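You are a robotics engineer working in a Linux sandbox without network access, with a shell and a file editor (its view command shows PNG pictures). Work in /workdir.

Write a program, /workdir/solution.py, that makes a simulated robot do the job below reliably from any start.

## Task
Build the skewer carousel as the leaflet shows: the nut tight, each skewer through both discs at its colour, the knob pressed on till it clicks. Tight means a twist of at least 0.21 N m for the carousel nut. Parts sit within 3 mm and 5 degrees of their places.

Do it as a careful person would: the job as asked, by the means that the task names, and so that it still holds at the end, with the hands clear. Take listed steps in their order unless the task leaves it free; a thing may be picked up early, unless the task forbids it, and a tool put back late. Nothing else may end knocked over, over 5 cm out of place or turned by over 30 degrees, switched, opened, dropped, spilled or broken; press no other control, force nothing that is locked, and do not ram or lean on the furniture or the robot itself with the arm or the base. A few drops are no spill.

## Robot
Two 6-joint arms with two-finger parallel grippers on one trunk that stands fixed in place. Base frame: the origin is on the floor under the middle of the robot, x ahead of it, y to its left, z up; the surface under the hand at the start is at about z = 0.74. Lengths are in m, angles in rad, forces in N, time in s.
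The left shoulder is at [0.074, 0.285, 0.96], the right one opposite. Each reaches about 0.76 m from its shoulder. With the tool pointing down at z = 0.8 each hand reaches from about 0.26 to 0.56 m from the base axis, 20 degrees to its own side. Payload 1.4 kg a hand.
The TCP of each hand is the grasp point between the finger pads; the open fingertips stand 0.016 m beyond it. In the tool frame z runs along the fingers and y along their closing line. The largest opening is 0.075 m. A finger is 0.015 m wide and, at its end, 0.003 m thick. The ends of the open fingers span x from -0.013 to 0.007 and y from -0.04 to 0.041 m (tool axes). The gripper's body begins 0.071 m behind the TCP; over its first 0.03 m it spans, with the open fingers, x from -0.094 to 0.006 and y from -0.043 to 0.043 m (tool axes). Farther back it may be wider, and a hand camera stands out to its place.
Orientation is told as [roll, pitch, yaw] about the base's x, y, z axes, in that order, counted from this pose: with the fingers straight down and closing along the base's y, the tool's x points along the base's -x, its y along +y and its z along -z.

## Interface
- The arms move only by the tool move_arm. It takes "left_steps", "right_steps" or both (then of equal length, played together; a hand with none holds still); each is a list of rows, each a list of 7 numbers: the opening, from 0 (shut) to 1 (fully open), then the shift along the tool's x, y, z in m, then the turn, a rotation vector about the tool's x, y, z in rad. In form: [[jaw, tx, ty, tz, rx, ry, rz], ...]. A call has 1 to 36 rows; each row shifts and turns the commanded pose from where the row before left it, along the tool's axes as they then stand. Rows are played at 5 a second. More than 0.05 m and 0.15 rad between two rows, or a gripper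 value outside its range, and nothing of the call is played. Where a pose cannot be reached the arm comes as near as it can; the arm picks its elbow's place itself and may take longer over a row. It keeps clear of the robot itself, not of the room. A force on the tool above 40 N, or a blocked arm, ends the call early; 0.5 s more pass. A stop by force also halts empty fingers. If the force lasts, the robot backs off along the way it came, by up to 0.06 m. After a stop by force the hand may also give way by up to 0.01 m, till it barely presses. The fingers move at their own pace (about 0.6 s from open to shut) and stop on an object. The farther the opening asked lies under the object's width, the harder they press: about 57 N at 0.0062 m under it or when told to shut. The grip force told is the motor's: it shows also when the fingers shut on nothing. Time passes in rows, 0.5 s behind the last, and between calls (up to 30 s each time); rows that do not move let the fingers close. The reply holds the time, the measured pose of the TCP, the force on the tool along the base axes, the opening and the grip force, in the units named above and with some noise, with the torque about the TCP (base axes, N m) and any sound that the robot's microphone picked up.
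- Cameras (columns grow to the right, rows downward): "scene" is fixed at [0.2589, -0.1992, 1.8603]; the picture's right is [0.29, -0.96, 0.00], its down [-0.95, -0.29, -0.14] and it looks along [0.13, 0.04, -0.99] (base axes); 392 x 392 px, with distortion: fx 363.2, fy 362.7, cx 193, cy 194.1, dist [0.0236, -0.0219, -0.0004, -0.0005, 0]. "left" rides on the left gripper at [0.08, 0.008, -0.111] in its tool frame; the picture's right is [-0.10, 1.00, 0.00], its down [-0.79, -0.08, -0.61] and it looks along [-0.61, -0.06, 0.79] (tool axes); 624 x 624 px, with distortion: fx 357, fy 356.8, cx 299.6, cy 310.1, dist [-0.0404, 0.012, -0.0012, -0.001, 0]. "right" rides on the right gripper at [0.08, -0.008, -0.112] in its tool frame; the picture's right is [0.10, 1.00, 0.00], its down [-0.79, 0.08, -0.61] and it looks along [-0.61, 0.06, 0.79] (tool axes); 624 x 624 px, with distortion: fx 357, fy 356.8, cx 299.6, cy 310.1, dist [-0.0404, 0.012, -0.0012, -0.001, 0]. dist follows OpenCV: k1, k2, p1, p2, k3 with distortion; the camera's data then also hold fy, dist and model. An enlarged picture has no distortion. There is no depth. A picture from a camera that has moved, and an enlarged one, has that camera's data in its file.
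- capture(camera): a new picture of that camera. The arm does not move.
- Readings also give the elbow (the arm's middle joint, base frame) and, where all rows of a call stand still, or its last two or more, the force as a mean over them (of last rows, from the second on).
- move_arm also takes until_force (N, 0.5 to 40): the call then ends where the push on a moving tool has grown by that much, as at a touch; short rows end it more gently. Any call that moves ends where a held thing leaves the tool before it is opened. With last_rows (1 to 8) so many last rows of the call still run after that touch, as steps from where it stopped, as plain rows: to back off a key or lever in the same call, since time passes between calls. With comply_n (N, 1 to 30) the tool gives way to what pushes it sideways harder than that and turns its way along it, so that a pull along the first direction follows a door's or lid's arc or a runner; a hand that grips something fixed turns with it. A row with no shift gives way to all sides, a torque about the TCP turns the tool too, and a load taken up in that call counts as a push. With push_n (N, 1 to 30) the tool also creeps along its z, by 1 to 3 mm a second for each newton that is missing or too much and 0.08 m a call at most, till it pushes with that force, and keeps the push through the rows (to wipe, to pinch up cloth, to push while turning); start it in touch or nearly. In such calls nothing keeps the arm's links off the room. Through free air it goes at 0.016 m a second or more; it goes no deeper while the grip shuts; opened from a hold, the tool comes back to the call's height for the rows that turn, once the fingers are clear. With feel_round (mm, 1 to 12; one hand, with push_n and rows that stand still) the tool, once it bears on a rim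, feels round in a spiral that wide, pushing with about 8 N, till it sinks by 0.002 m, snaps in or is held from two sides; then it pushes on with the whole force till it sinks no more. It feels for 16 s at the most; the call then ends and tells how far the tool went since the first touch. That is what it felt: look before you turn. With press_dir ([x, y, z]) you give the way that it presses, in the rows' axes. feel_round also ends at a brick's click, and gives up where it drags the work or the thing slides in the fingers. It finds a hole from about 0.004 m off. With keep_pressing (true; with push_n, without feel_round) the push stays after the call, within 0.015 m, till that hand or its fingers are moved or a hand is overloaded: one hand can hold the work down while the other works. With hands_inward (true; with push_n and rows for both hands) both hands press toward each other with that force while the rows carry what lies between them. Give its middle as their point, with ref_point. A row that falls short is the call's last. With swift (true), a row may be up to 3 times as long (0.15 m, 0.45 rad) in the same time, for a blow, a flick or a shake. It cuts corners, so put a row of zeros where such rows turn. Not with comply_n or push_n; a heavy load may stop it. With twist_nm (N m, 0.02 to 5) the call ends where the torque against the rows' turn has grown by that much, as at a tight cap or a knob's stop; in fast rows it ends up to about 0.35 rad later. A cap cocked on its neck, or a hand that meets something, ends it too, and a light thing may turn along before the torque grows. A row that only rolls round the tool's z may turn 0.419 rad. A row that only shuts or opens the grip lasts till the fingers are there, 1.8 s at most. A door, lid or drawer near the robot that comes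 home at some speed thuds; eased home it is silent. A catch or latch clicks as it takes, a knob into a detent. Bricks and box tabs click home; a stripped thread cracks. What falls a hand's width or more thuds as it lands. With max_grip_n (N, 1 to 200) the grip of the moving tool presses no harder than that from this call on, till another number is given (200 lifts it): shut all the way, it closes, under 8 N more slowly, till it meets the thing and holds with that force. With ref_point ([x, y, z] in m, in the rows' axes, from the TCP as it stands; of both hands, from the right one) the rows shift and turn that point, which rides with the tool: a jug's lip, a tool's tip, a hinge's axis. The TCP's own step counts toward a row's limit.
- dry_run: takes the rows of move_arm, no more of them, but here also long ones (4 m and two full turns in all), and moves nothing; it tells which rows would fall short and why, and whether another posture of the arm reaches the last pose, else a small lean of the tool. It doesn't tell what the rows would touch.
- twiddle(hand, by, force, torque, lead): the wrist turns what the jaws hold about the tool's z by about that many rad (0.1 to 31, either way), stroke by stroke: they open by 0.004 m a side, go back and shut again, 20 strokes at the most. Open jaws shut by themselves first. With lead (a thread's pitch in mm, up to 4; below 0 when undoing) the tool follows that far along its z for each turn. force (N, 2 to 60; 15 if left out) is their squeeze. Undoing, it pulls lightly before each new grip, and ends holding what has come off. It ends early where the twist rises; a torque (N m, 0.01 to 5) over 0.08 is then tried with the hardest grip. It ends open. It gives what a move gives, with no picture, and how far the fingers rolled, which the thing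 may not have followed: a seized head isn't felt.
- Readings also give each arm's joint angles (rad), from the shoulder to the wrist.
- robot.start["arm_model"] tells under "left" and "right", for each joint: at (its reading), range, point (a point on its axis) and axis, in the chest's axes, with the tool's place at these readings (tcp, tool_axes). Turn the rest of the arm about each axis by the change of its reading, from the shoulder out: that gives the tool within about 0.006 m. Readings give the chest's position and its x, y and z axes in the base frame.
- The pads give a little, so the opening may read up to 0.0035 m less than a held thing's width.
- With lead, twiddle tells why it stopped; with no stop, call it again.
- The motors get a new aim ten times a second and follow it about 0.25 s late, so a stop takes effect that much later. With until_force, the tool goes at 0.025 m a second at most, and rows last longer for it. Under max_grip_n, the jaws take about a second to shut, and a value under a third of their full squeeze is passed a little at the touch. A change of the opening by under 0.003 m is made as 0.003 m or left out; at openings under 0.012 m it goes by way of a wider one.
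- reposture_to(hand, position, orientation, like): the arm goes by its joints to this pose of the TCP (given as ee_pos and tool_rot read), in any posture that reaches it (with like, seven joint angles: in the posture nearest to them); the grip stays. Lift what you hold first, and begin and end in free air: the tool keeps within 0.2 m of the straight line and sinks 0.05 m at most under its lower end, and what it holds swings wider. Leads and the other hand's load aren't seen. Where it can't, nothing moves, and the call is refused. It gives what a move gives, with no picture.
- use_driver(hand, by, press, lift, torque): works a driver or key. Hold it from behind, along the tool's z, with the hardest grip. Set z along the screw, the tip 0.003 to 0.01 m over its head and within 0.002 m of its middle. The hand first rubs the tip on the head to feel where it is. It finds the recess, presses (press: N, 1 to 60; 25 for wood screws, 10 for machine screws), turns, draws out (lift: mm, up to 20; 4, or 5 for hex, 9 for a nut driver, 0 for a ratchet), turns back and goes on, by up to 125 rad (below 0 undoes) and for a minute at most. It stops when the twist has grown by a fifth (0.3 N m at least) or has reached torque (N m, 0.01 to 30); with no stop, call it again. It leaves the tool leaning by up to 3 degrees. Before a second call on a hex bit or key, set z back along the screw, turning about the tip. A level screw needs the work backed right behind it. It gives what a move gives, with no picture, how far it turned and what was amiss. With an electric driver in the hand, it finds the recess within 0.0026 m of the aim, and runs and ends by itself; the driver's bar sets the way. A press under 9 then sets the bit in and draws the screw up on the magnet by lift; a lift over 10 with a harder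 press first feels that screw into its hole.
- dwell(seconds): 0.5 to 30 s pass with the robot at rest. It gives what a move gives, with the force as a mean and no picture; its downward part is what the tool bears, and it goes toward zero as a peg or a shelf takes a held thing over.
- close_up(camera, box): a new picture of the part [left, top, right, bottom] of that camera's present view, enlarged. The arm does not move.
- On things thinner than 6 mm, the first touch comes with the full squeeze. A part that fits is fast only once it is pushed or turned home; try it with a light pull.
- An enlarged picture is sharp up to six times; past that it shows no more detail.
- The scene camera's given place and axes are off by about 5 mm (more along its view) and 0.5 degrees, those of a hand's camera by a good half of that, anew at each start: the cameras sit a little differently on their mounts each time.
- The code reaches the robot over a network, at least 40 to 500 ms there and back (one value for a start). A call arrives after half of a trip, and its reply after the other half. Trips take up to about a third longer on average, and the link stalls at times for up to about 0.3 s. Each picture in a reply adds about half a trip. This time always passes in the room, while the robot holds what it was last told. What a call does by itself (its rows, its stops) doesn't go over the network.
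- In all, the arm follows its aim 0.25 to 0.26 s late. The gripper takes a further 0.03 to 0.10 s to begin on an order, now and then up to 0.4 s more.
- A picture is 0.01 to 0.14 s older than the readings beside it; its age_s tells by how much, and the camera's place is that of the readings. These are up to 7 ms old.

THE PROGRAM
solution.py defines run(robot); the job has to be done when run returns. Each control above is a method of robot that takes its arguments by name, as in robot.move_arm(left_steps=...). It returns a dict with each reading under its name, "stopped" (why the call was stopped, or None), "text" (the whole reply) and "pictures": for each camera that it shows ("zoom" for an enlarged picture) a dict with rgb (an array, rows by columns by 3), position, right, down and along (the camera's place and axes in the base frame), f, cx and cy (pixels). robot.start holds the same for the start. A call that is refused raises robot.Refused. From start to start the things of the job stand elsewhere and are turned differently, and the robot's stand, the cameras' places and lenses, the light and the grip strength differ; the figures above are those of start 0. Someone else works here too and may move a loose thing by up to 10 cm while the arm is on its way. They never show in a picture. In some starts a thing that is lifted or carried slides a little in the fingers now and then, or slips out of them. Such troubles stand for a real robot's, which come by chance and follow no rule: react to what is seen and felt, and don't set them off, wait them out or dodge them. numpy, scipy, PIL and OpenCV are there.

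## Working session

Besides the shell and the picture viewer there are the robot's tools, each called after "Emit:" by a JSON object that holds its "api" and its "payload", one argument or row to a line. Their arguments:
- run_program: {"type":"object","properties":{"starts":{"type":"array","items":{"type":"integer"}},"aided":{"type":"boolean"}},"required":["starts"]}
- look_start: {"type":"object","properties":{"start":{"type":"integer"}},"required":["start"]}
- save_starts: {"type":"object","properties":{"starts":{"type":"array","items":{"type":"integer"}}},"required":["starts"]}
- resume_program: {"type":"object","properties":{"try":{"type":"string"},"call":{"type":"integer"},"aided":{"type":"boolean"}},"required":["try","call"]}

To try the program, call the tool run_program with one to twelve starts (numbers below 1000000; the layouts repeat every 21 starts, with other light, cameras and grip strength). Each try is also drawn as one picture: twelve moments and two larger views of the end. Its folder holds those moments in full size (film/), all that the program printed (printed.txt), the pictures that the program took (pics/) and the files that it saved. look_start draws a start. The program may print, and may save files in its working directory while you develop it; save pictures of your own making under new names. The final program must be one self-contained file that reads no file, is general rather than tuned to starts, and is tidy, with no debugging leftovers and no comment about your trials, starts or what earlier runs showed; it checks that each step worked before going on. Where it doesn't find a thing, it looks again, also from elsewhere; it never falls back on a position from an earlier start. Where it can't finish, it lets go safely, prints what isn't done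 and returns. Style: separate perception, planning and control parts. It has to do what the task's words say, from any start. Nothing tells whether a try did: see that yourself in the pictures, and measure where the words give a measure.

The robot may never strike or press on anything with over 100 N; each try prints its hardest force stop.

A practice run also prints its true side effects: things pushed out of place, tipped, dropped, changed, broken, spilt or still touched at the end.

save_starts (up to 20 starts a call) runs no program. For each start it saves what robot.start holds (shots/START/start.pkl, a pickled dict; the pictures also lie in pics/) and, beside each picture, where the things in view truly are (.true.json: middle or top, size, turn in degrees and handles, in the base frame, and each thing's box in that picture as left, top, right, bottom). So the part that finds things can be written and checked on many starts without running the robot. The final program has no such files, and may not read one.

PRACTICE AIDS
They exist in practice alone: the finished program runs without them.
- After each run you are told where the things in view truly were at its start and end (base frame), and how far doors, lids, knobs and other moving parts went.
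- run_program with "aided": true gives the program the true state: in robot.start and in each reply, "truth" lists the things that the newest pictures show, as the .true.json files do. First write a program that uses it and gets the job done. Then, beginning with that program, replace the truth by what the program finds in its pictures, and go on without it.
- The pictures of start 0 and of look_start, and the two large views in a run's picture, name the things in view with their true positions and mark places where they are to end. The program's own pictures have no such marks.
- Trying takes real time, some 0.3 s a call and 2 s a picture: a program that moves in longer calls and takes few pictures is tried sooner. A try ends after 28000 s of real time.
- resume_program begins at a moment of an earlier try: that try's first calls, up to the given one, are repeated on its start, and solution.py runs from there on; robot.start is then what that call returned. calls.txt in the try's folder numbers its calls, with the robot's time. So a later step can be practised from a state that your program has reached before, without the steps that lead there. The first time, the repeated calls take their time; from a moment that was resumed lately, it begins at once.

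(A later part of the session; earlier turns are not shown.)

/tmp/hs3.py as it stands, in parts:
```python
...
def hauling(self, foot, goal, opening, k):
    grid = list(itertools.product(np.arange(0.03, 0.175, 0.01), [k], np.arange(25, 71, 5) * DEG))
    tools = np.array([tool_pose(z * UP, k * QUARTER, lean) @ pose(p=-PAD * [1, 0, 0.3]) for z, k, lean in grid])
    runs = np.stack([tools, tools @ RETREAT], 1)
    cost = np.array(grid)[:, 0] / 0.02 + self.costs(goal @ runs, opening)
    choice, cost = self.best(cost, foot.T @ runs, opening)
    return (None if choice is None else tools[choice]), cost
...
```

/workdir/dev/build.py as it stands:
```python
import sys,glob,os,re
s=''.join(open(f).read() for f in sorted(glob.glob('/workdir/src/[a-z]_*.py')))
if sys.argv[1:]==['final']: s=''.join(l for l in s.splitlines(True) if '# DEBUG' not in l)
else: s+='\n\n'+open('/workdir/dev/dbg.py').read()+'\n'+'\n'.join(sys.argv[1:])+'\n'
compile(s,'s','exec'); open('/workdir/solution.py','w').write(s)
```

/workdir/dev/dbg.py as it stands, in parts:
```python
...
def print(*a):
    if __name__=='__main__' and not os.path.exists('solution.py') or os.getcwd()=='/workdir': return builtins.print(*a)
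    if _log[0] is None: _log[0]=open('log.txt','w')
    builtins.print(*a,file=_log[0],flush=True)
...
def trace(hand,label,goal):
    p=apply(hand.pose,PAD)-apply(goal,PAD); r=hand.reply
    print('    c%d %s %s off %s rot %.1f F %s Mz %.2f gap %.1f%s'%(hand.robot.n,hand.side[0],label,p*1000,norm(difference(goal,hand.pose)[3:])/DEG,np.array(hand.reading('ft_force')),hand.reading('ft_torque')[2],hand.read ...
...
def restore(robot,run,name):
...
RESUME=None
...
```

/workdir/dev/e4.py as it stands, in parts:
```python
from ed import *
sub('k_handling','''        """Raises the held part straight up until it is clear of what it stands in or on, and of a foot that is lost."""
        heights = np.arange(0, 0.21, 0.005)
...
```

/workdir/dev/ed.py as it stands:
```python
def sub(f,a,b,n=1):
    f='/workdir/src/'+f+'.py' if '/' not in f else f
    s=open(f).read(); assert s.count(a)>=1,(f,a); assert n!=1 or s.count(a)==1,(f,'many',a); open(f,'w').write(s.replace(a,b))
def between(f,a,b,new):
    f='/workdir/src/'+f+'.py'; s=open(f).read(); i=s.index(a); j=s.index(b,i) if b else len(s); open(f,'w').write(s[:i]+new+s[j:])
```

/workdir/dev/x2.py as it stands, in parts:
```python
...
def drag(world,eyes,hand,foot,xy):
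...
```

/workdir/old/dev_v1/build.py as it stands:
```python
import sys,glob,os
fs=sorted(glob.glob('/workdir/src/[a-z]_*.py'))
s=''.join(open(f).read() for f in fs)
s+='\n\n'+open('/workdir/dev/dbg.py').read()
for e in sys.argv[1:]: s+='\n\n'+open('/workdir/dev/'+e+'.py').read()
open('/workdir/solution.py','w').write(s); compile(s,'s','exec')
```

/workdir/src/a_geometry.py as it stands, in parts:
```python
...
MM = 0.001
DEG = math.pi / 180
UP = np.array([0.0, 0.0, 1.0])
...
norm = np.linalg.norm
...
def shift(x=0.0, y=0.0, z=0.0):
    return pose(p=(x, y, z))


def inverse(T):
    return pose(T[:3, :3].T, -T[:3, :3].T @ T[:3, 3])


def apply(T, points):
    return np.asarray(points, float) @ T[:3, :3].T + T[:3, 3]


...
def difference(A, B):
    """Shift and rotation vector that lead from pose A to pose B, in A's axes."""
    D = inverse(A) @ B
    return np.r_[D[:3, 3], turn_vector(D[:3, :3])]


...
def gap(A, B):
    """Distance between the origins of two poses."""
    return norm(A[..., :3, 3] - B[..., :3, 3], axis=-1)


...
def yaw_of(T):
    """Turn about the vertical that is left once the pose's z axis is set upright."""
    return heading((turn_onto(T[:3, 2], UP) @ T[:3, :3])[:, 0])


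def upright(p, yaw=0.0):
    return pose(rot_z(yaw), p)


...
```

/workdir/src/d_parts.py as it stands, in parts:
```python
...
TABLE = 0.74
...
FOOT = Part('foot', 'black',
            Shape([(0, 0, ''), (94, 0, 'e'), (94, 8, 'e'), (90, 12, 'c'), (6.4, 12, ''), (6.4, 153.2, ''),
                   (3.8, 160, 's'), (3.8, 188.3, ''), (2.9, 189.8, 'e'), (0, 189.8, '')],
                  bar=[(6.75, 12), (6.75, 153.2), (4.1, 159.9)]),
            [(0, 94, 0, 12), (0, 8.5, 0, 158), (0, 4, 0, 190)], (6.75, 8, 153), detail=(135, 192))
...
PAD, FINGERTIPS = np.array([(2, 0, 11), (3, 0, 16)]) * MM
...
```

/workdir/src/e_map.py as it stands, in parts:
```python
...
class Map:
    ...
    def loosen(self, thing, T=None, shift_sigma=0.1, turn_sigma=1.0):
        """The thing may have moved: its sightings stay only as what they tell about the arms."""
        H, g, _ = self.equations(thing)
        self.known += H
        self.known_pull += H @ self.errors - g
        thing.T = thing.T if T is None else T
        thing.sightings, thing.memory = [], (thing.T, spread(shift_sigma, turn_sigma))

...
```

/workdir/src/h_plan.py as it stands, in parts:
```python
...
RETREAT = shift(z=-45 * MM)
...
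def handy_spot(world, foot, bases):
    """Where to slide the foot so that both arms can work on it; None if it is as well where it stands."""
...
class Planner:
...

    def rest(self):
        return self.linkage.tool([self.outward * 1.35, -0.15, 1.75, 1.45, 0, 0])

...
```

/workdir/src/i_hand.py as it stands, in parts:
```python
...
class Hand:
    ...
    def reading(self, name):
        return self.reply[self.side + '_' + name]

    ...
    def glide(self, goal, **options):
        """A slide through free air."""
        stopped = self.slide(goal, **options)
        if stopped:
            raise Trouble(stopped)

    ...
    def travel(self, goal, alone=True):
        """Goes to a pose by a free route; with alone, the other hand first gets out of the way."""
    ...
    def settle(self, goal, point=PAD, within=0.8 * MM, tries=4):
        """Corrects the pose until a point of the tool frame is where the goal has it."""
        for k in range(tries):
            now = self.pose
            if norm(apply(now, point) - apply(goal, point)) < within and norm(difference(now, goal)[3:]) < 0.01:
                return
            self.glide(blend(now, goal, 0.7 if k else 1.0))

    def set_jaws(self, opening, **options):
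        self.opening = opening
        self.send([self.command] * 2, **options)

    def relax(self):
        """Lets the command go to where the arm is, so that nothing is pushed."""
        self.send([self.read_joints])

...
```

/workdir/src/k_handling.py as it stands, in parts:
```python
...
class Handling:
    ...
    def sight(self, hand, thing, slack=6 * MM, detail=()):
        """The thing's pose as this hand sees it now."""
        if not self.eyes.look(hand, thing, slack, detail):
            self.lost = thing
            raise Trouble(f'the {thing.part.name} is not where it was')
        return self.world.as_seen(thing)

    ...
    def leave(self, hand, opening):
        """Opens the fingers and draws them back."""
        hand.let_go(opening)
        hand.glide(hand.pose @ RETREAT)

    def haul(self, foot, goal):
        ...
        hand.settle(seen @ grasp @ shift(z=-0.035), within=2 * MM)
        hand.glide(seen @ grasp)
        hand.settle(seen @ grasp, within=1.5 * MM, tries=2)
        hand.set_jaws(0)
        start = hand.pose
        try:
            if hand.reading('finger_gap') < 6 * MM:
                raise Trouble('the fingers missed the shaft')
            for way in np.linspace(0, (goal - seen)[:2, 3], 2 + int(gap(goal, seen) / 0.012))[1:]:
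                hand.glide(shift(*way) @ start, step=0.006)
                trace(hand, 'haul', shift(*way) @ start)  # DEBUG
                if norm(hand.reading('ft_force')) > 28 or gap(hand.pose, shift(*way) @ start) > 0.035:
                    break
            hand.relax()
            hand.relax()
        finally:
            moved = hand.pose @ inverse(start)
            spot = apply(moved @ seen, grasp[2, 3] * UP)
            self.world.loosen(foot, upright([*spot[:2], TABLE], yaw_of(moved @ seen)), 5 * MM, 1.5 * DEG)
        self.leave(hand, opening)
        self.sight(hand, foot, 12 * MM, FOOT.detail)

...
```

```bash
cd /workdir; cat > dev/exp_haul.py <<'EOF'
def haul2(self, foot, goal, mode, side):
    opening = 0.04
    hand=[h for h in self.hands if h.side==side][0]
    grasp,_=hand.planner.hauling(foot, goal, opening)
    print('haul', hand.side, foot.T[:2, 3] / MM, goal[:2, 3] / MM,'MODE',mode,'z',grasp[2,3]/MM)
    hand.opening = opening
    hand.travel(foot.T @ grasp @ RETREAT)
    seen = self.sight(hand, foot, 12 * MM)
    hand.settle(seen @ grasp @ shift(z=-0.035), within=2 * MM)
    hand.glide(seen @ grasp)
    hand.settle(seen @ grasp, within=1.5 * MM, tries=2)
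    hand.set_jaws(0)
    start = hand.pose
    trace(hand,'shut',start)
    try:
        for k,way in enumerate(np.linspace(0, (goal - seen)[:2, 3], 2 + int(gap(goal, seen) / 0.012))[1:]):
            T=shift(*way) @ start
            dz=(apply(hand.pose,PAD)-apply(start,PAD))[2]
            Fz=hand.reading('ft_force')[2]
            up={0:0,1:dz,2:dz+(4*MM if k==0 else 0),3:min(dz+np.clip((Fz+4)*0.3,-2,3)*MM,8*MM),4:3*MM}[mode]
            hand.glide(shift(z=up)@T, step=0.006)
            trace(hand, 'haul', T)
            if norm(hand.reading('ft_force')) > 26 or gap(hand.pose, T) > 0.035:
                break
        if mode:
            hand.relax()
            dz=(apply(hand.pose,PAD)-apply(start,PAD))[2]
            trace(hand,'relaxed',T)
        hand.relax()
        hand.relax()
    finally:
        moved = hand.pose @ inverse(start)
        spot = apply(moved @ seen, grasp[2, 3] * UP)
        self.world.loosen(foot, upright([*spot[:2], TABLE], yaw_of(moved @ seen)), 5 * MM, 1.5 * DEG)
    self.leave(hand, opening)
    self.sight(hand, foot, 12 * MM, FOOT.detail)
    print('  ended at',foot.T[:2,3]/MM,'yaw %.1f'%(yaw_of(foot.T)/DEG))
def run(robot):
    job=restore(robot,*RESUME)
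    origin=job.foot.T.copy()
    goal=handy_spot(job.world,job.foot,np.array([h.linkage.base for h in job.hands]))
    try:
        for mode,side in PLAN:
            for G in (goal,origin):
                G=upright(G[:3,3],yaw_of(job.foot.T))
                if gap(G,job.foot.T)>0.02: haul2(job.handling,job.foot,G,mode,side)
    except Exception: print(traceback.format_exc())
EOF
python3 dev/build.py "RESUME=('082_start3030',1)" "PLAN=[(1,'left'),(2,'left'),(3,'left'),(4,'left')]" "exec(open('/workdir/dev/exp_haul.py').read())"
```

```text
(no output)
```

Emit:
{"api": "resume_program", "payload": {
  "try": "082_start3030",
  "call": 118,
  "aided": true
}}

```text
start 3030: the program ran to its end; ended at 490 s after 163 calls; force stops 0; side effects: none; picture: runs/083_start3030/film.png
truly, at the start (base frame, m): carousel foot middle [0.512, 0.146, 0.835], turned -85.0 degrees; drip pan middle [0.394, -0.108, 0.758], turned -88.0 degrees; short spacer middle [0.427, 0.551, 0.756], turned 27.0 degrees; silver skewer disc middle [0.565, 0.384, 0.758], turned -85.0 degrees; long spacer middle [0.621, 0.53, 0.778], turned -178.0 degrees; black skewer disc middle [0.395, 0.387, 0.758], turned 11.0 degrees; brass collar middle [0.371, 0.531, 0.755], turned -9.0 degrees; red skewer middle [0.337, -0.257, 0.809], turned -88.0 degrees; green skewer middle [0.409, -0.254, 0.809], turned -88.0 degrees; red skewer middle [0.373, -0.256, 0.809], turned -88.0 degrees; green skewer middle [0.516, -0.25, 0.809], turned -88.0 degrees; red skewer middle [0.445, -0.253, 0.809], turned -88.0 degrees; green skewer middle [0.552, -0.248, 0.809], turned -88.0 degrees; red skewer middle [0.481, -0.251, 0.809], turned -88.0 degrees; green skewer middle [0.588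, -0.247, 0.809], turned -88.0 degrees; carousel nut middle [0.595, -0.092, 0.755], turned 69.0 degrees
truly, at the end (base frame, m): carousel foot middle [0.365, 0.104, 0.835], turned -96.0 degrees; drip pan middle [0.394, -0.108, 0.758], turned -88.0 degrees; short spacer middle [0.427, 0.551, 0.756], turned 27.0 degrees; silver skewer disc middle [0.565, 0.384, 0.758], turned -85.0 degrees; long spacer middle [0.621, 0.53, 0.778], turned -178.0 degrees; black skewer disc middle [0.395, 0.387, 0.758], turned 11.0 degrees; brass collar middle [0.371, 0.531, 0.755], turned -9.0 degrees; red skewer middle [0.337, -0.257, 0.809], turned -88.0 degrees; green skewer middle [0.409, -0.254, 0.809], turned -88.0 degrees; red skewer middle [0.373, -0.256, 0.809], turned -88.0 degrees; green skewer middle [0.588, -0.247, 0.809], turned -88.0 degrees; carousel nut middle [0.595, -0.092, 0.755], turned 69.0 degrees; lifting knob middle [0.635, -0.134, 0.752], turned -38.0 degrees; wheel board middle [0.478, 0.426, 0.744], turned -85.0 degrees; skewer board middle [0.458, -0.147, 0.761], turned -88.0 degrees; skewer carousel leaflet middle [0.803, 0.228, 0.873], turned -91.0 degrees
```

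```bash
cd /workdir; cut -c1-170 runs/083_start3030/log.txt
```

```text
haul left [508.5 154.3] [358.5  94.3] MODE 1 z 93.53110632853644
    c119 l travel off [3.6 1.2 2.6] rot 0.4 F [-2.   0.8  0.4] Mz -0.01 gap 39.9
  [1 c120 l] look foot 0.79 tilt 0.4 err [-4.3  7.5 -0.5] yaw 1.8 true tilt 0 change [-0.9  0.  -0.3] [ 0.5  0.  -0.5]
    c125 l shut off [0. 0. 0.] rot 0.0 F [-0.4  0.1  0.8] Mz -0.03 gap 13.9
    c126 l haul off [8.8 3.1 0.5] rot 1.9 F [11.3  2.8  0.2] Mz -0.24 gap 14.1
    c127 l haul off [12.8  4.   3.1] rot 3.0 F [7.3 4.9 1.7] Mz 0.12 gap 14.1
    c128 l haul off [18.1  3.5  6.7] rot 6.1 F [15.4  5.9  7.5] Mz -0.32 gap 14.3
    c129 l haul off [21.5  4.5  8.1] rot 7.5 F [18.4  9.1  6.2] Mz -0.10 gap 14.3
    c130 l haul off [-10.5  -0.5   0.9] rot 2.4 F [11.2  5.5 -4.8] Mz 0.23 gap 13.9
    c131 l haul off [-3.5  2.3  0.4] rot 1.4 F [15.7  6.2  0.2] Mz -0.34 gap 13.9
    c132 l haul off [-3.1  1.2  0.4] rot 1.3 F [15.7  8.5  3.6] Mz -0.43 gap 13.9
    c133 l haul off [-0.1  0.4 -0.3] rot 1.1 F [16.4  9.1  5. ] Mz -0.51 gap 13.9
    c134 l haul off [-0.9 -1.2  0.2] rot 0.8 F [16.2  4.7  2.6] Mz -0.31 gap 13.9
    c135 l haul off [-4.  -1.   0.9] rot 1.0 F [10.1  1.9  0.2] Mz 0.36 gap 13.9
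    c136 l haul off [3.2 1.5 2.4] rot 0.9 F [17.4  7.6  2.4] Mz -0.44 gap 13.9
    c137 l haul off [-2.1 -0.3  0.7] rot 0.9 F [14.9  5.   0.5] Mz -0.10 gap 13.9
    c138 l haul off [3.2 2.3 1.1] rot 1.3 F [17.7  7.9  4.4] Mz -0.53 gap 14.3
    c139 l haul off [-2.1 -2.9  0.5] rot 0.8 F [14.2  5.5  2.8] Mz 0.00 gap 13.9
    c140 l relaxed off [ 2.6 -2.   0.6] rot 0.5 F [ 0.7 10.2  5.4] Mz -0.26 gap 13.9
  [2 c147 l] look foot 0.70 tilt 0.2 err [-1.9  4.6  2. ] yaw 2.8 true tilt 0 change [0.6 3.2 2.1] [-0.1  0.1  0.3]
  ended at [361.1  96. ] yaw 7.6
haul left [361.1  96. ] [508.5 154.3] MODE 1 z 93.53110632853644
    c148 l travel off [ 0.4 -0.8 -0.9] rot 0.5 F [-1.5 -1.4 -1.5] Mz 0.04 gap 39.9
  [3 c149 l] look foot 0.73 tilt 0.2 err [-2.5  4.2 -0. ] yaw 1.2 true tilt 0 change [-0.  -0.9 -0.1] [-0.   0.1 -1.4]
    c153 l shut off [0. 0. 0.] rot 0.0 F [-0.8  2.3  1.8] Mz -0.32 gap 13.9
    c154 l haul off [-9.  -2.4 -0.4] rot 2.0 F [-13.2  -1.2   3.6] Mz 0.39 gap 14.1
    c155 l haul off [-14.4  -4.4   2.2] rot 4.7 F [-13.9   0.4  11.7] Mz 0.18 gap 14.3
    c156 l haul off [-19.5  -6.9   4.7] rot 6.2 F [-20.    1.4  13.9] Mz 0.21 gap 14.3
    c157 l haul off [-22.8  -7.9   8.4] rot 7.9 F [-22.   -2.6  14.9] Mz -0.06 gap 13.9
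    c158 l relaxed off [-30.2 -11.3   9.7] rot 8.6 F [-7.6  2.6  4.6] Mz 0.20 gap 13.9
  [4 c165 l] look foot 0.72 tilt 0.2 err [-2.7  5.7 -0.1] yaw 3.4 true tilt 0 change [-7.5  0.7  0. ] [-0.   0.2  0.8]
  ended at [363.2 104.7] yaw 2.0
haul left [363.2 104.7] [508.5 154.3] MODE 2 z 93.53110632853644
    c166 l travel off [-0.2 -2.1  2.1] rot 0.5 F [ 3.3  1.  -0.9] Mz 0.00 gap 40.1
  [5 c167 l] look foot 0.74 tilt 0.2 err [-2.8  4.8 -0.3] yaw 1.7 true tilt 0 change [-1.3 -0.7 -0.2] [ 0.1  0.2 -1.3]
    c171 l shut off [0. 0. 0.] rot 0.0 F [1.6 1.7 1.4] Mz -0.34 gap 13.9
    c172 l haul off [-9.6 -0.5  0.4] rot 2.1 F [-11.9  -1.9  -4. ] Mz -0.11 gap 13.9
    c173 l haul off [-13.4  -3.4   4.8] rot 4.1 F [-15.7  -1.6   7. ] Mz 0.26 gap 13.9
    c174 l haul off [-18.3  -4.9   8. ] rot 6.3 F [-19.   -3.2   9.1] Mz 0.19 gap 13.9
    c175 l haul off [6.7 8.6 0.2] rot 2.5 F [-8.9 -0.8 -7.2] Mz -0.71 gap 13.8
    c176 l haul off [-2.7  4.1 -0.3] rot 1.6 F [-18.7   0.5   8.7] Mz 0.38 gap 13.9
    c177 l haul off [-9.9 -1.6  1.2] rot 3.2 F [-24.    2.4  13.4] Mz 0.53 gap 14.6
    c178 l relaxed off [-13.5  -1.6   0.9] rot 3.1 F [-12.1   2.2   0.9] Mz 0.08 gap 14.6
  [6 c185 l] look foot 0.73 tilt 0.2 err [-2.1  5.9  0.4] yaw 3.5 true tilt 0 change [0.2 0.9 0.5] [ 0.2 -0.1  4.7]
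  ended at [414.6 125.6] yaw 0.9
haul left [414.6 125.6] [358.5  94.3] MODE 3 z 113.74766594028868
    c186 l travel off [ 0.8 -0.1  1.9] rot 0.2 F [-0.2 -0.2  2.2] Mz 0.01 gap 39.6
  [7 c187 l] look foot 0.81 tilt 1.1 err [0.1 6.2 0.9] yaw 2.0 true tilt 0 change [0.7 0.4 0.9] [-0.1  1.1  1.1]
    c192 l shut off [0. 0. 0.] rot 0.0 F [ 0.2  1.1 -0.1] Mz 0.09 gap 13.9
    c193 l haul off [5.4 3.4 1.5] rot 1.8 F [10.6  0.7 -4.8] Mz 0.01 gap 13.9
    c194 l haul off [1.2 3.4 1.2] rot 1.6 F [ 11.5   0.8 -10.4] Mz 0.25 gap 13.9
    c195 l haul off [3.3 1.9 2.4] rot 1.5 F [10.6  3.8 -2.4] Mz -0.03 gap 13.9
    c196 l haul off [-0.7  1.2  1. ] rot 0.1 F [10.2  2.  -9.5] Mz 0.28 gap 13.9
    c197 l haul off [4.7 4.  2.5] rot 1.6 F [ 9.9  6.8 -0.5] Mz -0.04 gap 13.9
    c198 l haul off [-2.5 -1.9  0.8] rot 0.6 F [11.   1.3 -7.6] Mz 0.18 gap 13.9
    c199 l relaxed off [-2.1  0.2  0.6] rot 0.8 F [ 1.9  0.8 -1.5] Mz -0.09 gap 13.9
  [8 c206 l] look foot 0.69 tilt 0.5 err [-2.8  1.6  1.5] yaw 3.0 true tilt 0 change [-0.9 -1.9  1.6] [-0.4  0.3  0.8]
  ended at [356.1  94.7] yaw 2.5
haul left [356.1  94.7] [508.5 154.3] MODE 3 z 93.53110632853644
    c207 l travel off [0.8 1.  0.6] rot 0.6 F [ 0.  -0.4  1.7] Mz 0.02 gap 39.9
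  [9 c208 l] look foot 0.74 tilt 0.2 err [-1.3  5.3 -0.7] yaw 2.0 true tilt 0 change [ 2.5  2.3 -0.8] [-0.1  0.  -0.5]
    c213 l shut off [0. 0. 0.] rot 0.0 F [-1.   0.8  0.3] Mz -0.11 gap 13.9
    c214 l haul off [-9.5 -1.   0.2] rot 1.8 F [-13.9  -0.1   4.5] Mz 0.43 gap 13.9
    c215 l haul off [-14.   -2.8   4.3] rot 3.8 F [-10.8  -1.4   5.8] Mz 0.17 gap 13.9
    c216 l haul off [-17.3  -5.1   8.6] rot 6.2 F [-14.1  -6.1   2.1] Mz -0.03 gap 13.9
    c217 l haul off [5.4 7.8 0.2] rot 2.8 F [-10.1  -1.8  -7. ] Mz -0.69 gap 13.9
    c218 l haul off [-3.2  3.   0.8] rot 1.4 F [-20.6   3.5   5.6] Mz 0.36 gap 13.9
    c219 l haul off [-9.7  0.3  4. ] rot 3.3 F [-21.9   1.   10.1] Mz 0.50 gap 13.9
    c220 l haul off [4.9 1.7 1. ] rot 1.4 F [-12.4  -1.1  -7.1] Mz -0.41 gap 13.9
    c221 l haul off [2.6 1.8 0.1] rot 1.1 F [-18.4  -2.1  -3. ] Mz 0.11 gap 13.9
    c222 l haul off [-4.4 -1.2  3. ] rot 1.5 F [-14.1  -0.8   2.6] Mz 0.28 gap 13.9
    c223 l haul off [5.6 1.9 0.7] rot 1.1 F [-14.5  -4.9  -7.2] Mz -0.15 gap 13.9
    c224 l haul off [2.7 0.6 0.7] rot 1.0 F [-13.2  -3.7  -4.7] Mz -0.14 gap 13.9
    c225 l haul off [ 0.6 -0.5  0.9] rot 1.1 F [-16.5  -1.3  -6.4] Mz -0.10 gap 13.9
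    c226 l haul off [-5.3 -2.9  3.7] rot 2.0 F [-19.5  -4.2   3. ] Mz 0.30 gap 13.9
    c227 l haul off [6.9 1.8 1.1] rot 1.3 F [-11.4  -3.1  -6.5] Mz -0.54 gap 13.9
    c228 l relaxed off [ 4.1  1.4 -0. ] rot 0.6 F [-5.2  0.1 -1.6] Mz 0.11 gap 13.9
  [10 c235 l] look foot 0.75 tilt 0.4 err [-5.1  8.5  0.1] yaw 1.4 true tilt 0 change [-0.1 -1.   0.2] [ 0.4 -0.2 -0.1]
  ended at [511.8 154.1] yaw 2.4
haul left [511.8 154.1] [358.5  94.3] MODE 4 z 93.53110632853644
    c236 l travel off [-0.  -1.  -0.9] rot 0.5 F [ 3.1 -0.1 -0.3] Mz -0.06 gap 39.9
  [11 c237 l] look foot 0.80 tilt 0.3 err [-5.2  8.8 -0.7] yaw 0.5 true tilt 0 change [ 0.1  0.1 -0.6] [ 0.2 -0.  -0.9]
    c241 l shut off [0. 0. 0.] rot 0.0 F [ 6.8  0.3 -0.2] Mz -0.39 gap 13.9
    c242 l haul off [7.7 2.7 1.6] rot 1.4 F [11.9  3.3 -5.7] Mz 0.04 gap 13.9
    c243 l haul off [12.8  4.7  5.1] rot 3.5 F [ 5.1  0.7 -2.7] Mz 0.31 gap 13.9
    c244 l haul off [17.4  3.8  8.2] rot 6.4 F [17.4  6.   4.3] Mz -0.42 gap 14.3
    c245 l haul off [23.1  3.5  7.1] rot 6.5 F [18.8 10.9  8.4] Mz -0.24 gap 14.3
    c246 l haul off [-10.4  -3.9  -0.5] rot 1.8 F [16.2  6.8  1.6] Mz -0.40 gap 13.9
    c247 l haul off [-6.6 -1.6 -0.3] rot 1.5 F [14.7  5.1 -1. ] Mz -0.23 gap 13.9
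    c248 l haul off [-5.5  0.1  0.8] rot 1.5 F [15.1  2.6 -5.6] Mz -0.25 gap 13.9
    c249 l haul off [-5.8  1.8  0.8] rot 1.6 F [ 8.9  3.9 -7.3] Mz 0.11 gap 13.9
    c250 l haul off [-1.7  4.   0.7] rot 2.0 F [13.1  5.9 -5.4] Mz 0.03 gap 13.9
    c251 l haul off [-5.9  0.9  1.1] rot 1.5 F [12.2  3.5 -6.8] Mz -0.26 gap 13.9
    c252 l haul off [-0.   2.   0.8] rot 1.4 F [11.3  7.4 -5.3] Mz 0.01 gap 13.9
    c253 l haul off [-2.4  1.9  1.2] rot 1.0 F [11.5  3.8 -6.2] Mz -0.17 gap 13.9
    c254 l haul off [-2.9 -0.6  1.6] rot 0.7 F [12.6  4.5 -7.6] Mz -0.37 gap 13.9
    c255 l haul off [-1.5  1.3  1.5] rot 0.6 F [ 7.8  3.  -6.7] Mz 0.02 gap 13.9
    c256 l relaxed off [-0.3  3.  -0. ] rot 1.1 F [ 2.2  2.7 -0.1] Mz 0.05 gap 13.9
  [12 c263 l] look foot 0.69 tilt 0.8 err [-3.1  6.7 -0.3] yaw 2.3 true tilt 0 change [ 1.   2.5 -0.2] [-0.7  0.1  0.8]
  ended at [358.9  99.4] yaw 2.9
haul left [358.9  99.4] [508.5 154.3] MODE 4 z 93.53110632853644
    c264 l travel off [ 1.2 -1.4 -0.1] rot 0.7 F [ 0.2  0.2 -1. ] Mz 0.03 gap 39.9
  [13 c265 l] look foot 0.71 tilt 0.2 err [-3.8  4.8 -0.5] yaw 2.2 true tilt 0 change [-1.  -0.9 -0.4] [-0.   0.1  0.2]
    c269 l shut off [0. 0. 0.] rot 0.0 F [0.1 1.  2. ] Mz -0.29 gap 13.9
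    c270 l haul off [-9.2 -0.8  0.4] rot 1.7 F [-10.5  -2.1  -1. ] Mz 0.00 gap 13.9
    c271 l haul off [-12.6  -2.4   5.4] rot 4.1 F [-15.1  -2.4   4.6] Mz 0.18 gap 13.9
    c272 l haul off [-18.2  -5.4   7. ] rot 6.1 F [-15.1  -1.9  12.8] Mz 0.30 gap 13.9
    c273 l haul off [-23.  -8.   9.] rot 8.3 F [-25.4  -5.1  14.8] Mz 0.35 gap 13.9
    c274 l relaxed off [-30.4 -10.1  10.2] rot 8.3 F [-4.5  0.1 -1.2] Mz 0.06 gap 13.9
  [14 c281 l] look foot 0.71 tilt 0.2 err [-3.1  6.5 -0.3] yaw 2.3 true tilt 0 change [-5.3  3.  -0.2] [-0.2  0.1 -1.7]
  ended at [362.3 110.2] yaw -2.8
```

```bash
cd /workdir; python3 - <<'EOF'
s=open('dev/exp_haul.py').read()
a=s.index("        for k,way in enumerate"); b=s.index("        hand.relax()\n        hand.relax()\n    finally")
s=s[:a]+'''        way = (goal - seen)[:2, 3]
        for _ in range(6 + int(norm(way) / (8 * MM))):
            gone, force = (hand.pose - start)[:3, 3], hand.reading('ft_force')
            rest = way - gone[:2]
            if norm(rest) < 6 * MM or norm(force) > 28:
                break
            rise = min(gone[2] + np.clip(0.3 * (force[2] + 4), -2, 3) * MM, 8 * MM)
            T=shift(*(gone[:2] + rest * min(1, mode * MM / norm(rest))), rise) @ start
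            hand.glide(T, step=0.006)
            print('   gone',(hand.pose-start)[:3,3]/MM,'rot %.1f'%(norm(difference(start,hand.pose)[3:])/DEG),'F',np.array(hand.reading('ft_force')))
'''+s[b:]
open('dev/exp_haul.py','w').write(s)
EOF
python3 dev/build.py "RESUME=('082_start3030',1)" "PLAN=[(12,'left'),(8,'left'),(12,'right')]" "exec(open('/workdir/dev/exp_haul.py').read())"
```

```text
(no output)
```

Emit:
{"api": "resume_program", "payload": {
  "try": "082_start3030",
  "call": 118,
  "aided": true
}}

```text
start 3030: the program ran to its end; ended at 524 s after 192 calls; force stops 0; side effects: none; picture: runs/084_start3030/film.png
truly, at the start (base frame, m): carousel foot middle [0.512, 0.146, 0.835], turned -85.0 degrees; drip pan middle [0.394, -0.108, 0.758], turned -88.0 degrees; short spacer middle [0.427, 0.551, 0.756], turned 27.0 degrees; silver skewer disc middle [0.565, 0.384, 0.758], turned -85.0 degrees; long spacer middle [0.621, 0.53, 0.778], turned -178.0 degrees; black skewer disc middle [0.395, 0.387, 0.758], turned 11.0 degrees; brass collar middle [0.371, 0.531, 0.755], turned -9.0 degrees; red skewer middle [0.337, -0.257, 0.809], turned -88.0 degrees; green skewer middle [0.409, -0.254, 0.809], turned -88.0 degrees; red skewer middle [0.373, -0.256, 0.809], turned -88.0 degrees; green skewer middle [0.516, -0.25, 0.809], turned -88.0 degrees; red skewer middle [0.445, -0.253, 0.809], turned -88.0 degrees; green skewer middle [0.552, -0.248, 0.809], turned -88.0 degrees; red skewer middle [0.481, -0.251, 0.809], turned -88.0 degrees; green skewer middle [0.588, -0.247, 0.809], turned -88.0 degrees; carousel nut middle [0.595, -0.092, 0.755], turned 69.0 degrees
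truly, at the end (base frame, m): carousel foot middle [0.51, 0.145, 0.835], turned -86.0 degrees; drip pan middle [0.394, -0.108, 0.758], turned -88.0 degrees; short spacer middle [0.427, 0.551, 0.756], turned 27.0 degrees; silver skewer disc middle [0.565, 0.384, 0.758], turned -85.0 degrees; long spacer middle [0.621, 0.53, 0.778], turned -178.0 degrees; black skewer disc middle [0.395, 0.387, 0.758], turned 11.0 degrees; brass collar middle [0.371, 0.531, 0.755], turned -9.0 degrees; red skewer middle [0.337, -0.257, 0.809], turned -88.0 degrees; green skewer middle [0.409, -0.254, 0.809], turned -88.0 degrees; red skewer middle [0.373, -0.256, 0.809], turned -88.0 degrees; green skewer middle [0.516, -0.25, 0.809], turned -88.0 degrees; red skewer middle [0.445, -0.253, 0.809], turned -88.0 degrees; green skewer middle [0.552, -0.248, 0.809], turned -88.0 degrees; red skewer middle [0.481, -0.251, 0.809], turned -88.0 degrees; green skewer middle [0.588, -0.247, 0.809], turned -88.0 degrees; carousel nut middle [0.595, -0.092, 0.755], turned 69.0 degrees
```

```bash
cd /workdir; cut -c1-170 runs/084_start3030/log.txt | grep -v "travel off"
```

```text
haul left [508.5 154.3] [358.5  94.3] MODE 12 z 93.53110632853644
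  [1 c120 l] look foot 0.79 tilt 0.4 err [-4.6  7.7 -0.9] yaw 2.0 true tilt 0 change [-1.2  0.2 -0.7] [ 0.5  0.  -0.4]
    c124 l shut off [0. 0. 0.] rot 0.0 F [5.4 1.2 2.8] Mz -0.37 gap 13.9
   gone [-2.7 -1.4  0.2] rot 1.9 F [11.6  4.3 -1.3]
   gone [-6.6 -2.5  1.6] rot 2.1 F [11.3  3.5 -1.9]
   gone [-9.  -4.5  3.8] rot 2.9 F [14.7  3.7 -0.1]
   gone [-10.3  -6.5   5.1] rot 3.4 F [14.1  2.1  1.4]
   gone [-27.2  -8.5   0.8] rot 1.7 F [ 5.7  2.6 -5.5]
   gone [-31.8 -10.4   2.6] rot 1.9 F [14.5  8.3  0.7]
   gone [-48.5 -16.    0.4] rot 1.0 F [ 4.8  3.2 -4.1]
   gone [-55.4 -19.1   2.4] rot 1.1 F [11.9  2.5 -7.4]
   gone [-65.  -23.    1.5] rot 0.4 F [12.7  3.7 -0.4]
   gone [-79.5 -29.    0.7] rot 0.6 F [15.5  5.  -2.8]
   gone [-93.9 -34.1   0.8] rot 0.9 F [13.3  6.4 -1.5]
   gone [-105.2  -38.4    0.9] rot 0.8 F [12.9  6.6 -4.1]
   gone [-116.5  -42.7    1.1] rot 0.8 F [14.6  4.4 -3.3]
   gone [-129.5  -48.9    0.9] rot 0.9 F [12.6  3.  -1.5]
   gone [-133.5  -54.4    2.9] rot 1.6 F [14.6  6.3  0. ]
   gone [-148.7  -60.     1.6] rot 0.5 F [14.2  5.3 -4.6]
  [2 c147 l] look foot 0.68 tilt 0.2 err [-1.8  4.7  1.9] yaw 2.3 true tilt 0 change [1.5 2.5 2. ] [-0.   0.2  1. ]
  ended at [362.   99.2] yaw 7.7
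haul left [362.   99.2] [508.5 154.3] MODE 12 z 93.53110632853644
  [3 c149 l] look foot 0.72 tilt 0.2 err [-2.9  4.3  0. ] yaw 0.7 true tilt 0 change [-0.4 -1.  -0.1] [-0.   0.1 -1. ]
    c153 l shut off [0. 0. 0.] rot 0.0 F [ 1.6  0.3 -0.1] Mz -0.37 gap 13.9
   gone [ 2.1  3.1 -0.6] rot 1.6 F [-12.7  -1.6   3. ]
   gone [5.4 5.5 1.2] rot 2.9 F [-15.9  -3.4   5.8]
   gone [7.3 6.3 2.4] rot 3.0 F [-15.2  -2.8   0.2]
   gone [10.3  7.8  3.2] rot 2.6 F [-12.2  -6.4  -1. ]
   gone [23.9 17.6 -0.1] rot 2.0 F [-10.4  -2.6  -5.9]
   gone [29.2 19.1  2.5] rot 2.9 F [-21.5  -1.7   8.4]
   gone [44.1 27.1 -0. ] rot 1.6 F [-7.8 -2.3 -4.9]
   gone [49.3 29.1  2.3] rot 2.2 F [-19.6  -1.7   5.7]
   gone [61.7 35.4  0.1] rot 1.3 F [-4.  -2.4 -3.5]
   gone [76.7 39.1  0. ] rot 1.3 F [-15.6  -2.2  -2.8]
   gone [91.1 43.9  0.6] rot 0.8 F [-13.   -3.   -6.5]
   gone [94.8 45.9  1.7] rot 1.4 F [-20.5  -0.3   5.4]
   gone [110.6  51.    0.4] rot 0.7 F [-14.4  -5.1 -10.3]
   gone [115.6  51.8   2.5] rot 2.1 F [-22.1   0.6   6.6]
   gone [133.   54.    0.7] rot 1.0 F [-15.2  -0.8  -4.3]
   gone [147.1  56.9   0.6] rot 0.9 F [-16.   -1.6  -4.5]
  [4 c176 l] look foot 0.72 tilt 0.5 err [-3.6  8.2  0.4] yaw 1.6 true tilt 0 change [-0.2 -0.7  0.5] [ 0.4 -0.3 -0.1]
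  ended at [506.1 153.8] yaw 7.7
haul left [506.1 153.8] [358.5  94.3] MODE 8 z 93.53110632853644
  [5 c178 l] look foot 0.81 tilt 0.3 err [-4.3  8.3 -0.4] yaw 1.1 true tilt 0 change [-0.6  0.1 -0.3] [ 0.2  0.1 -0.6]
    c184 l shut off [0. 0. 0.] rot 0.0 F [-4.1 -0.6 -0.6] Mz -0.08 gap 13.9
   gone [-1.6 -1.1 -0. ] rot 1.2 F [10.5  2.9 -0.3]
   gone [-3.3 -1.7  0.8] rot 1.4 F [11.9  3.5 -3. ]
   gone [-5.3 -2.2  1.9] rot 1.4 F [14.2  3.5 -1.8]
   gone [-6.6 -3.4  2.8] rot 1.8 F [14.7  1.2 -1.2]
   gone [-8.5 -4.7  4. ] rot 2.6 F [14.6  2.7 -0.8]
   gone [-21.9  -6.5   0.6] rot 1.6 F [ 1.2  2.5 -6.6]
   gone [-25.1  -7.    2.2] rot 1.0 F [13.9  6.5 -1.4]
   gone [-27.4  -7.8   3.5] rot 1.8 F [15.   7.6  1.1]
   gone [-39.9 -12.7   0.4] rot 0.9 F [  3.7   0.3 -11.7]
   gone [-42.6 -14.2   1.3] rot 0.7 F [14.5  7.6 -0.5]
   gone [-51.2 -19.5   0.3] rot 0.7 F [11.4  5.  -3.9]
   gone [-55.1 -21.2   2.7] rot 1.4 F [14.7  7.   0.7]
   gone [-68.4 -24.5   0.2] rot 1.5 F [ 7.2  3.  -4.6]
   gone [-76.7 -27.3   0.3] rot 0.7 F [13.4  3.5 -2.6]
   gone [-80.3 -28.5   2.5] rot 1.5 F [15.4  8.3  1.2]
   gone [-92.3 -33.    0.5] rot 1.0 F [ 6.5  4.  -8.2]
   gone [-95.  -34.3   1.6] rot 0.6 F [15.1  9.1 -2. ]
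   gone [-105.2  -39.3    0.4] rot 0.7 F [14.5  5.6 -5.8]
   gone [-107.9  -41.5    1.8] rot 1.2 F [16.1  6.7 -1.1]
   gone [-119.8  -46.2    0.8] rot 1.1 F [13.2  3.8 -6.2]
   gone [-126.4  -49.7    0.5] rot 0.6 F [15.8  6.3 -0.7]
   gone [-138.5  -54.4    1.3] rot 0.8 F [11.6  3.9 -7.7]
   gone [-144.4  -56.4    0.9] rot 0.8 F [13.  11.4 -0.4]
  [6 c214 l] look foot 0.69 tilt 0.2 err [-2.7  5.9  0.8] yaw 2.8 true tilt 0 change [2.2 2.7 0.9] [-0.1  0.2  1. ]
  ended at [364.5 102.8] yaw 9.2
haul left [364.5 102.8] [508.5 154.3] MODE 8 z 93.53110632853644
  [7 c216 l] look foot 0.71 tilt 0.2 err [-3.2  5.3 -0.2] yaw 2.3 true tilt 0 change [-0.1 -0.7 -0.3] [-0.   0.1  0.1]
    c219 l shut off [0. 0. 0.] rot 0.0 F [3.2 2.8 4.4] Mz -0.54 gap 13.9
   gone [1.6 1.5 0.2] rot 1.0 F [-8.3 -0.2 -1.4]
   gone [3.3 3.6 0.1] rot 1.7 F [-14.6  -0.4   2.8]
   gone [5.6 4.1 1.8] rot 1.4 F [-6.8 -3.9  0.4]
   gone [8.3 5.1 2.6] rot 2.1 F [-11.8  -3.4   6.1]
   gone [15.9 11.6  1.4] rot 1.4 F [-10.   -0.2  -7.6]
   gone [18.6 14.   1.9] rot 1.8 F [-15.9  -3.4   4.2]
   gone [20.6 15.1  3. ] rot 2.2 F [-18.5  -1.7   6.3]
   gone [31.  21.3  1.4] rot 1.2 F [ -4.7  -3.4 -10.2]
   gone [34.4 22.7  2. ] rot 1.4 F [-19.1  -3.4   5. ]
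   gone [36.5 23.7  3.7] rot 2.2 F [-18.5  -3.3   3.3]
   gone [46.  28.6  1.4] rot 1.1 F [-12.6  -3.1  -6.1]
   gone [49.7 30.2  3.1] rot 1.3 F [-18.   -3.4   1.9]
   gone [60.9 34.9  0.9] rot 0.7 F [-12.5  -2.2  -4.1]
   gone [69.9 36.7  1.1] rot 0.7 F [-12.8  -2.   -3.3]
   gone [82.  40.2  1.1] rot 0.7 F [-15.6  -0.2  -6.2]
   gone [84.8 41.2  3.1] rot 1.2 F [-21.2   0.4   1.7]
   gone [95.7 43.2  1.9] rot 0.9 F [-14.7   0.1  -8.9]
   gone [105.3  44.    1.5] rot 0.9 F [-15.5  -1.6  -5.3]
   gone [108.4  45.4   3.1] rot 1.3 F [-20.   -1.4   4.1]
   gone [118.7  48.8   2. ] rot 1.0 F [-9.4 -2.4 -8.3]
   gone [122.6  49.8   3.3] rot 1.6 F [-17.3   0.3   5.4]
   gone [132.7  51.    1.6] rot 0.7 F [-16.1  -0.6  -5.3]
   gone [145.   51.6   2.1] rot 0.9 F [-14.4  -0.6  -6.3]
  [8 c249 l] look foot 0.73 tilt 0.4 err [-3.9  8.2  0.3] yaw 0.9 true tilt 0 change [-0.8 -0.6  0.4] [ 0.4 -0.2 -0.9]
  ended at [506.9 153.9] yaw 8.4
haul right [506.9 153.9] [358.5  94.3] MODE 12 z 93.38205080756886
  [9 c253 r] look foot 0.78 tilt 1.1 err [-4.1  8.   0.4] yaw 1.7 true tilt 0 change [ 1.6 -1.3  0.5] [-0.4 -1.   0.3]
    c258 r shut off [0. 0. 0.] rot 0.0 F [-7.5 -5.6  2.3] Mz -0.23 gap 13.9
   gone [-3.  -2.   1.3] rot 2.3 F [13.8  8.6 -1.3]
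   gone [-7.5 -5.6  1.7] rot 1.6 F [ 0.2  2.5 -0.7]
   gone [-13.8  -8.6   3.5] rot 1.5 F [14.4 10.4 -4. ]
   gone [-24.4 -15.2   1.6] rot 0.7 F [ 0.5  1.2 -6.9]
   gone [-29.2 -17.3   5. ] rot 2.4 F [13.7  8.8 -2.6]
   gone [-41.  -22.9   1.8] rot 0.7 F [ 8.7  3.6 -7.3]
   gone [-46.7 -25.5   5.3] rot 2.3 F [15.6  4.5 -1. ]
   gone [-59.4 -29.9   1.7] rot 0.5 F [ 8.6  2.4 -6.5]
   gone [-70.6 -34.2   1.9] rot 0.4 F [16.1  5.6 -2.5]
   gone [-81.7 -38.2   2.1] rot 0.5 F [15.9  4.5 -3.5]
   gone [-92.6 -42.    2.4] rot 0.3 F [16.3  5.8 -0.9]
   gone [-104.   -46.2    1.9] rot 0.2 F [14.7  6.3 -4.1]
   gone [-114.5  -49.3    1.8] rot 0.2 F [16.3  4.5 -3.3]
   gone [-126.   -52.8    2. ] rot 0.2 F [14.7  1.9 -6.1]
   gone [-138.9  -56.1    2.3] rot 0.1 F [14.3  3.5 -3.1]
   gone [-145.9  -58.2    1.8] rot 0.8 F [14.7  0.4 -4.5]
  [10 c281 r] look foot 0.75 tilt 0.6 err [-4.4  6.6  1.7] yaw -1.4 true tilt 0 change [ 2.7 -1.6  1.9] [-0.3 -0.5 -2.3]
  ended at [366.2  92.2] yaw 5.8
haul right [366.2  92.2] [508.5 154.3] MODE 12 z 93.38205080756886
  [11 c283 r] look foot 0.83 tilt 0.3 err [-4.4  6.3  0.3] yaw -0.2 true tilt 0 change [ 0.7 -0.3  0.4] [-0.1 -0.1 -0. ]
    c288 r shut off [0. 0. 0.] rot 0.0 F [-3.5 -5.2  3.6] Mz 0.24 gap 13.9
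   gone [1.9 0.5 0.1] rot 1.9 F [-13.  -11.1   5.4]
   gone [5.3 3.4 0.6] rot 2.5 F [-17.4 -10.3  10.3]
   gone [8.2 5.8 2.4] rot 3.6 F [-14.9  -8.6  14.1]
   gone [10.   7.1  2.7] rot 3.7 F [-20.2 -11.6  11.5]
   gone [23.5 11.8  0.6] rot 0.7 F [-16.2 -10.    2.8]
   gone [34.2 15.8  1.1] rot 0.8 F [-14.2  -7.5  -1.2]
   gone [46.6 21.2  1. ] rot 0.5 F [-15.3  -7.7   1.1]
   gone [57.7 25.5  2. ] rot 0.3 F [-18.7  -9.1  -0.5]
   gone [70.9 30.6  2.1] rot 0.7 F [-13.8  -8.   -4.2]
   gone [81.5 34.4  2.2] rot 0.5 F [-16.3  -6.7  -3.6]
   gone [96.  39.4  2.2] rot 0.5 F [-17.   -6.5  -2. ]
   gone [107.6  43.2   2.2] rot 0.5 F [-13.7  -5.5  -4.3]
   gone [119.9  48.4   2. ] rot 0.2 F [-14.5  -5.9  -4. ]
   gone [129.   54.5   2.4] rot 0.2 F [-18.8 -10.   -2.9]
   gone [140.5  60.9   2.8] rot 0.4 F [-16.2  -9.8  -3.9]
  [12 c310 r] look foot 0.70 tilt 0.6 err [-4.7  6.2  0.7] yaw 0.8 true tilt 0 change [ 1.  -0.3  0.8] [ 0.6 -0.3 -0.9]
  ended at [504.8 151.9] yaw 5.2
```

```bash
cd /workdir/dev; cat > /tmp/e2.py <<'EOF'
from ed import *
sub('k_handling','''            for way in np.linspace(0, (goal - seen)[:2, 3], 2 + int(gap(goal, seen) / 0.012))[1:]:
                hand.glide(shift(*way) @ start, step=0.006)
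                trace(hand, 'haul', shift(*way) @ start)  # DEBUG
                if norm(hand.reading('ft_force')) > 28 or gap(hand.pose, shift(*way) @ start) > 0.035:
                    break
            hand.relax()
            hand.relax()
''','''            hand.drag((goal - seen)[:2, 3])
''')
sub('i_hand','''    def rest(self):
''','''    def drag(self, way):
        """Draws what is gripped over the table in short pulls, bearing some of its weight so that it does not tip."""
        start = self.pose
        for _ in range(6 + int(norm(way) / (8 * MM))):
            gone, force = (self.pose - start)[:3, 3], self.reading('ft_force')
            rest = way - gone[:2]
            if norm(rest) < 6 * MM or norm(force) > 28:
                break
            rise = min(gone[2] + np.clip(0.3 * (force[2] + 4), -2, 3) * MM, 8 * MM)
            self.glide(shift(*gone[:2] + rest * min(1, 12 * MM / norm(rest)), rise) @ start, step=0.006)
            trace(self, 'haul', shift(*(self.pose - start)[:2, 3]) @ start)  # DEBUG
        self.relax()
        self.relax()

    def rest(self):
''')
EOF
python3 - < /tmp/e2.py; cd ..; python3 dev/build.py MAX_FAILS=14 STOP_AT=2; grep -n "def haul(" -A30 src/k_handling.py; grep -n "def shift" -A3 src/a_geometry.py; grep -n "knob" runs/082_start3030/log.txt | cut -c1-200
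```

```text
324:    def haul(self, foot, goal):
325-        """Slides the foot over the table by its shaft."""
326-        opening = 0.05 if foot.riders else 0.04
327-        grasp, _, hand = min(((*hand.planner.hauling(foot, goal, opening), hand) for hand in self.hands),
328-                             key=lambda option: option[1])
329-        if grasp is None:
330-            return
331-        print('haul', hand.side, foot.T[:2, 3] / MM, goal[:2, 3] / MM)  # DEBUG
332-        hand.opening = opening
333-        hand.travel(foot.T @ grasp @ RETREAT)
334-        seen = self.sight(hand, foot, 12 * MM)
335-        hand.settle(seen @ grasp @ shift(z=-0.035), within=2 * MM)
336-        hand.glide(seen @ grasp)
337-        hand.settle(seen @ grasp, within=1.5 * MM, tries=2)
338-        hand.set_jaws(0)
339-        start = hand.pose
340-        try:
341-            if hand.reading('finger_gap') < 6 * MM:
342-                raise Trouble('the fingers missed the shaft')
343-            hand.drag((goal - seen)[:2, 3])
344-        finally:
345-            moved = hand.pose @ inverse(start)
346-            spot = apply(moved @ seen, grasp[2, 3] * UP)
347-            self.world.loosen(foot, upright([*spot[:2], TABLE], yaw_of(moved @ seen)), 5 * MM, 1.5 * DEG)
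348-        self.leave(hand, opening)
349-        self.sight(hand, foot, 12 * MM, FOOT.detail)
350-
351-    def come_free(self):
352-        """Takes both hands off whatever they touch; a part that is still held stays in the fingers."""
353-        for hand in sorted(self.hands, key=lambda hand: hand.load is not None):
354-            hand.relax()
66:def shift(x=0.0, y=0.0, z=0.0):
67-    return pose(p=(x, y, z))
68-
69-
127:   pairs short spacer 0 0.88 0.90 | short spacer 65 0.53 0.23 | short spacer 58 0.49 0.27 | knob 13 0.60 0.57 | knob 11 0.58 0.57 | knob 50 0.49 0.31
133:  [50 c106 r] first knob 0.43 tilt 77.1 at [ 636.8 -130.   752. ]
135:   pairs knob 77 0.43 0.16 | knob 76 0.43 0.42 | knob 14 0.43 0.67
137:  [51 c108 r] found knob 0.42 tilt 15.0 at [ 634.6 -127.2  749.4]
138:  [52 c108 r] found knob 0.84 tilt 1.0 at [ 636.2 -127.3  748.9]
730:pick knob right direct  cost 0.2 lean 25 at [ 632.3 -127.3  738.6] tilt 14
732:  [207 c1013 r] look knob 0.31 tilt 16.8 at [ 630.6 -127.8  749.9] change [ 1.6 -1.2 -0.6] [-2.1 -3.  -0.5]
733:Trouble at "put the knob on": the knob is not where it was
739:  [208 c1024 r] first knob 0.85 tilt 0.8 at [ 632.5 -127.5  749.5]
741:   pairs knob 0 0.85 0.85 | knob 76 0.44 0.33 | knob 18 0.47 0.81
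743:  [209 c1026 r] found knob 0.85 tilt 0.8 at [ 632.5 -127.5  749.5]
744:  [210 c1026 r] found knob 0.84 tilt 0.9 at [ 631.9 -126.8  750.2]
745:pick knob right direct  cost 0.9 lean 30 at [ 631.9 -127.2  738. ] tilt 1
747:  [211 c1028 r] look knob 0.85 tilt 1.1 at [ 631.5 -126.5  749.3] change [-0.5  0.5 -0.7] [-0.3  0.1  0.2]
748:  [212 c1030 r] look knob 0.80 tilt 1.1 at [ 631.3 -127.   750.5] change [-0.6 -0.1  0.7] [-0.   0.2  0. ]
751:  [213 c1040 r] slid knob 0.85 tilt 0.2 at [ 633.6 -127.   781.2] change [2.  0.3 1.8] [ 0.7 -0.6 -0.7]
752:ROUTE knob nodes 2 rows 22 from [ 629.6 -117.5  774.4] to [357.8 107.3 951.9] min x 358 max z 952
755:  [215 c1044 r] load knob 0.84 tilt 0.4 at [357.1 107.6 962.4] change [-0.1 -0.   0. ] [ 0.2 -0.1 -0. ]
759:  [217 c1052 r] load knob 0.82 tilt 0.1 at [357.7 106.4 947.3] change [-0. -0. -0.] [ 0. -0.  0.]
767:  [219 c1065 r] rider knob 0.70 tilt 0.3 at [357.8 107.2 934.1] change [0.1 0.3 0.7] [-0.1 -0.1 -0. ]
768:DONE 19 put the knob on call 1065 t=1570 real 1234
779:DONE 20 press the knob till it clicks call 1082 t=1601 real 1253
```

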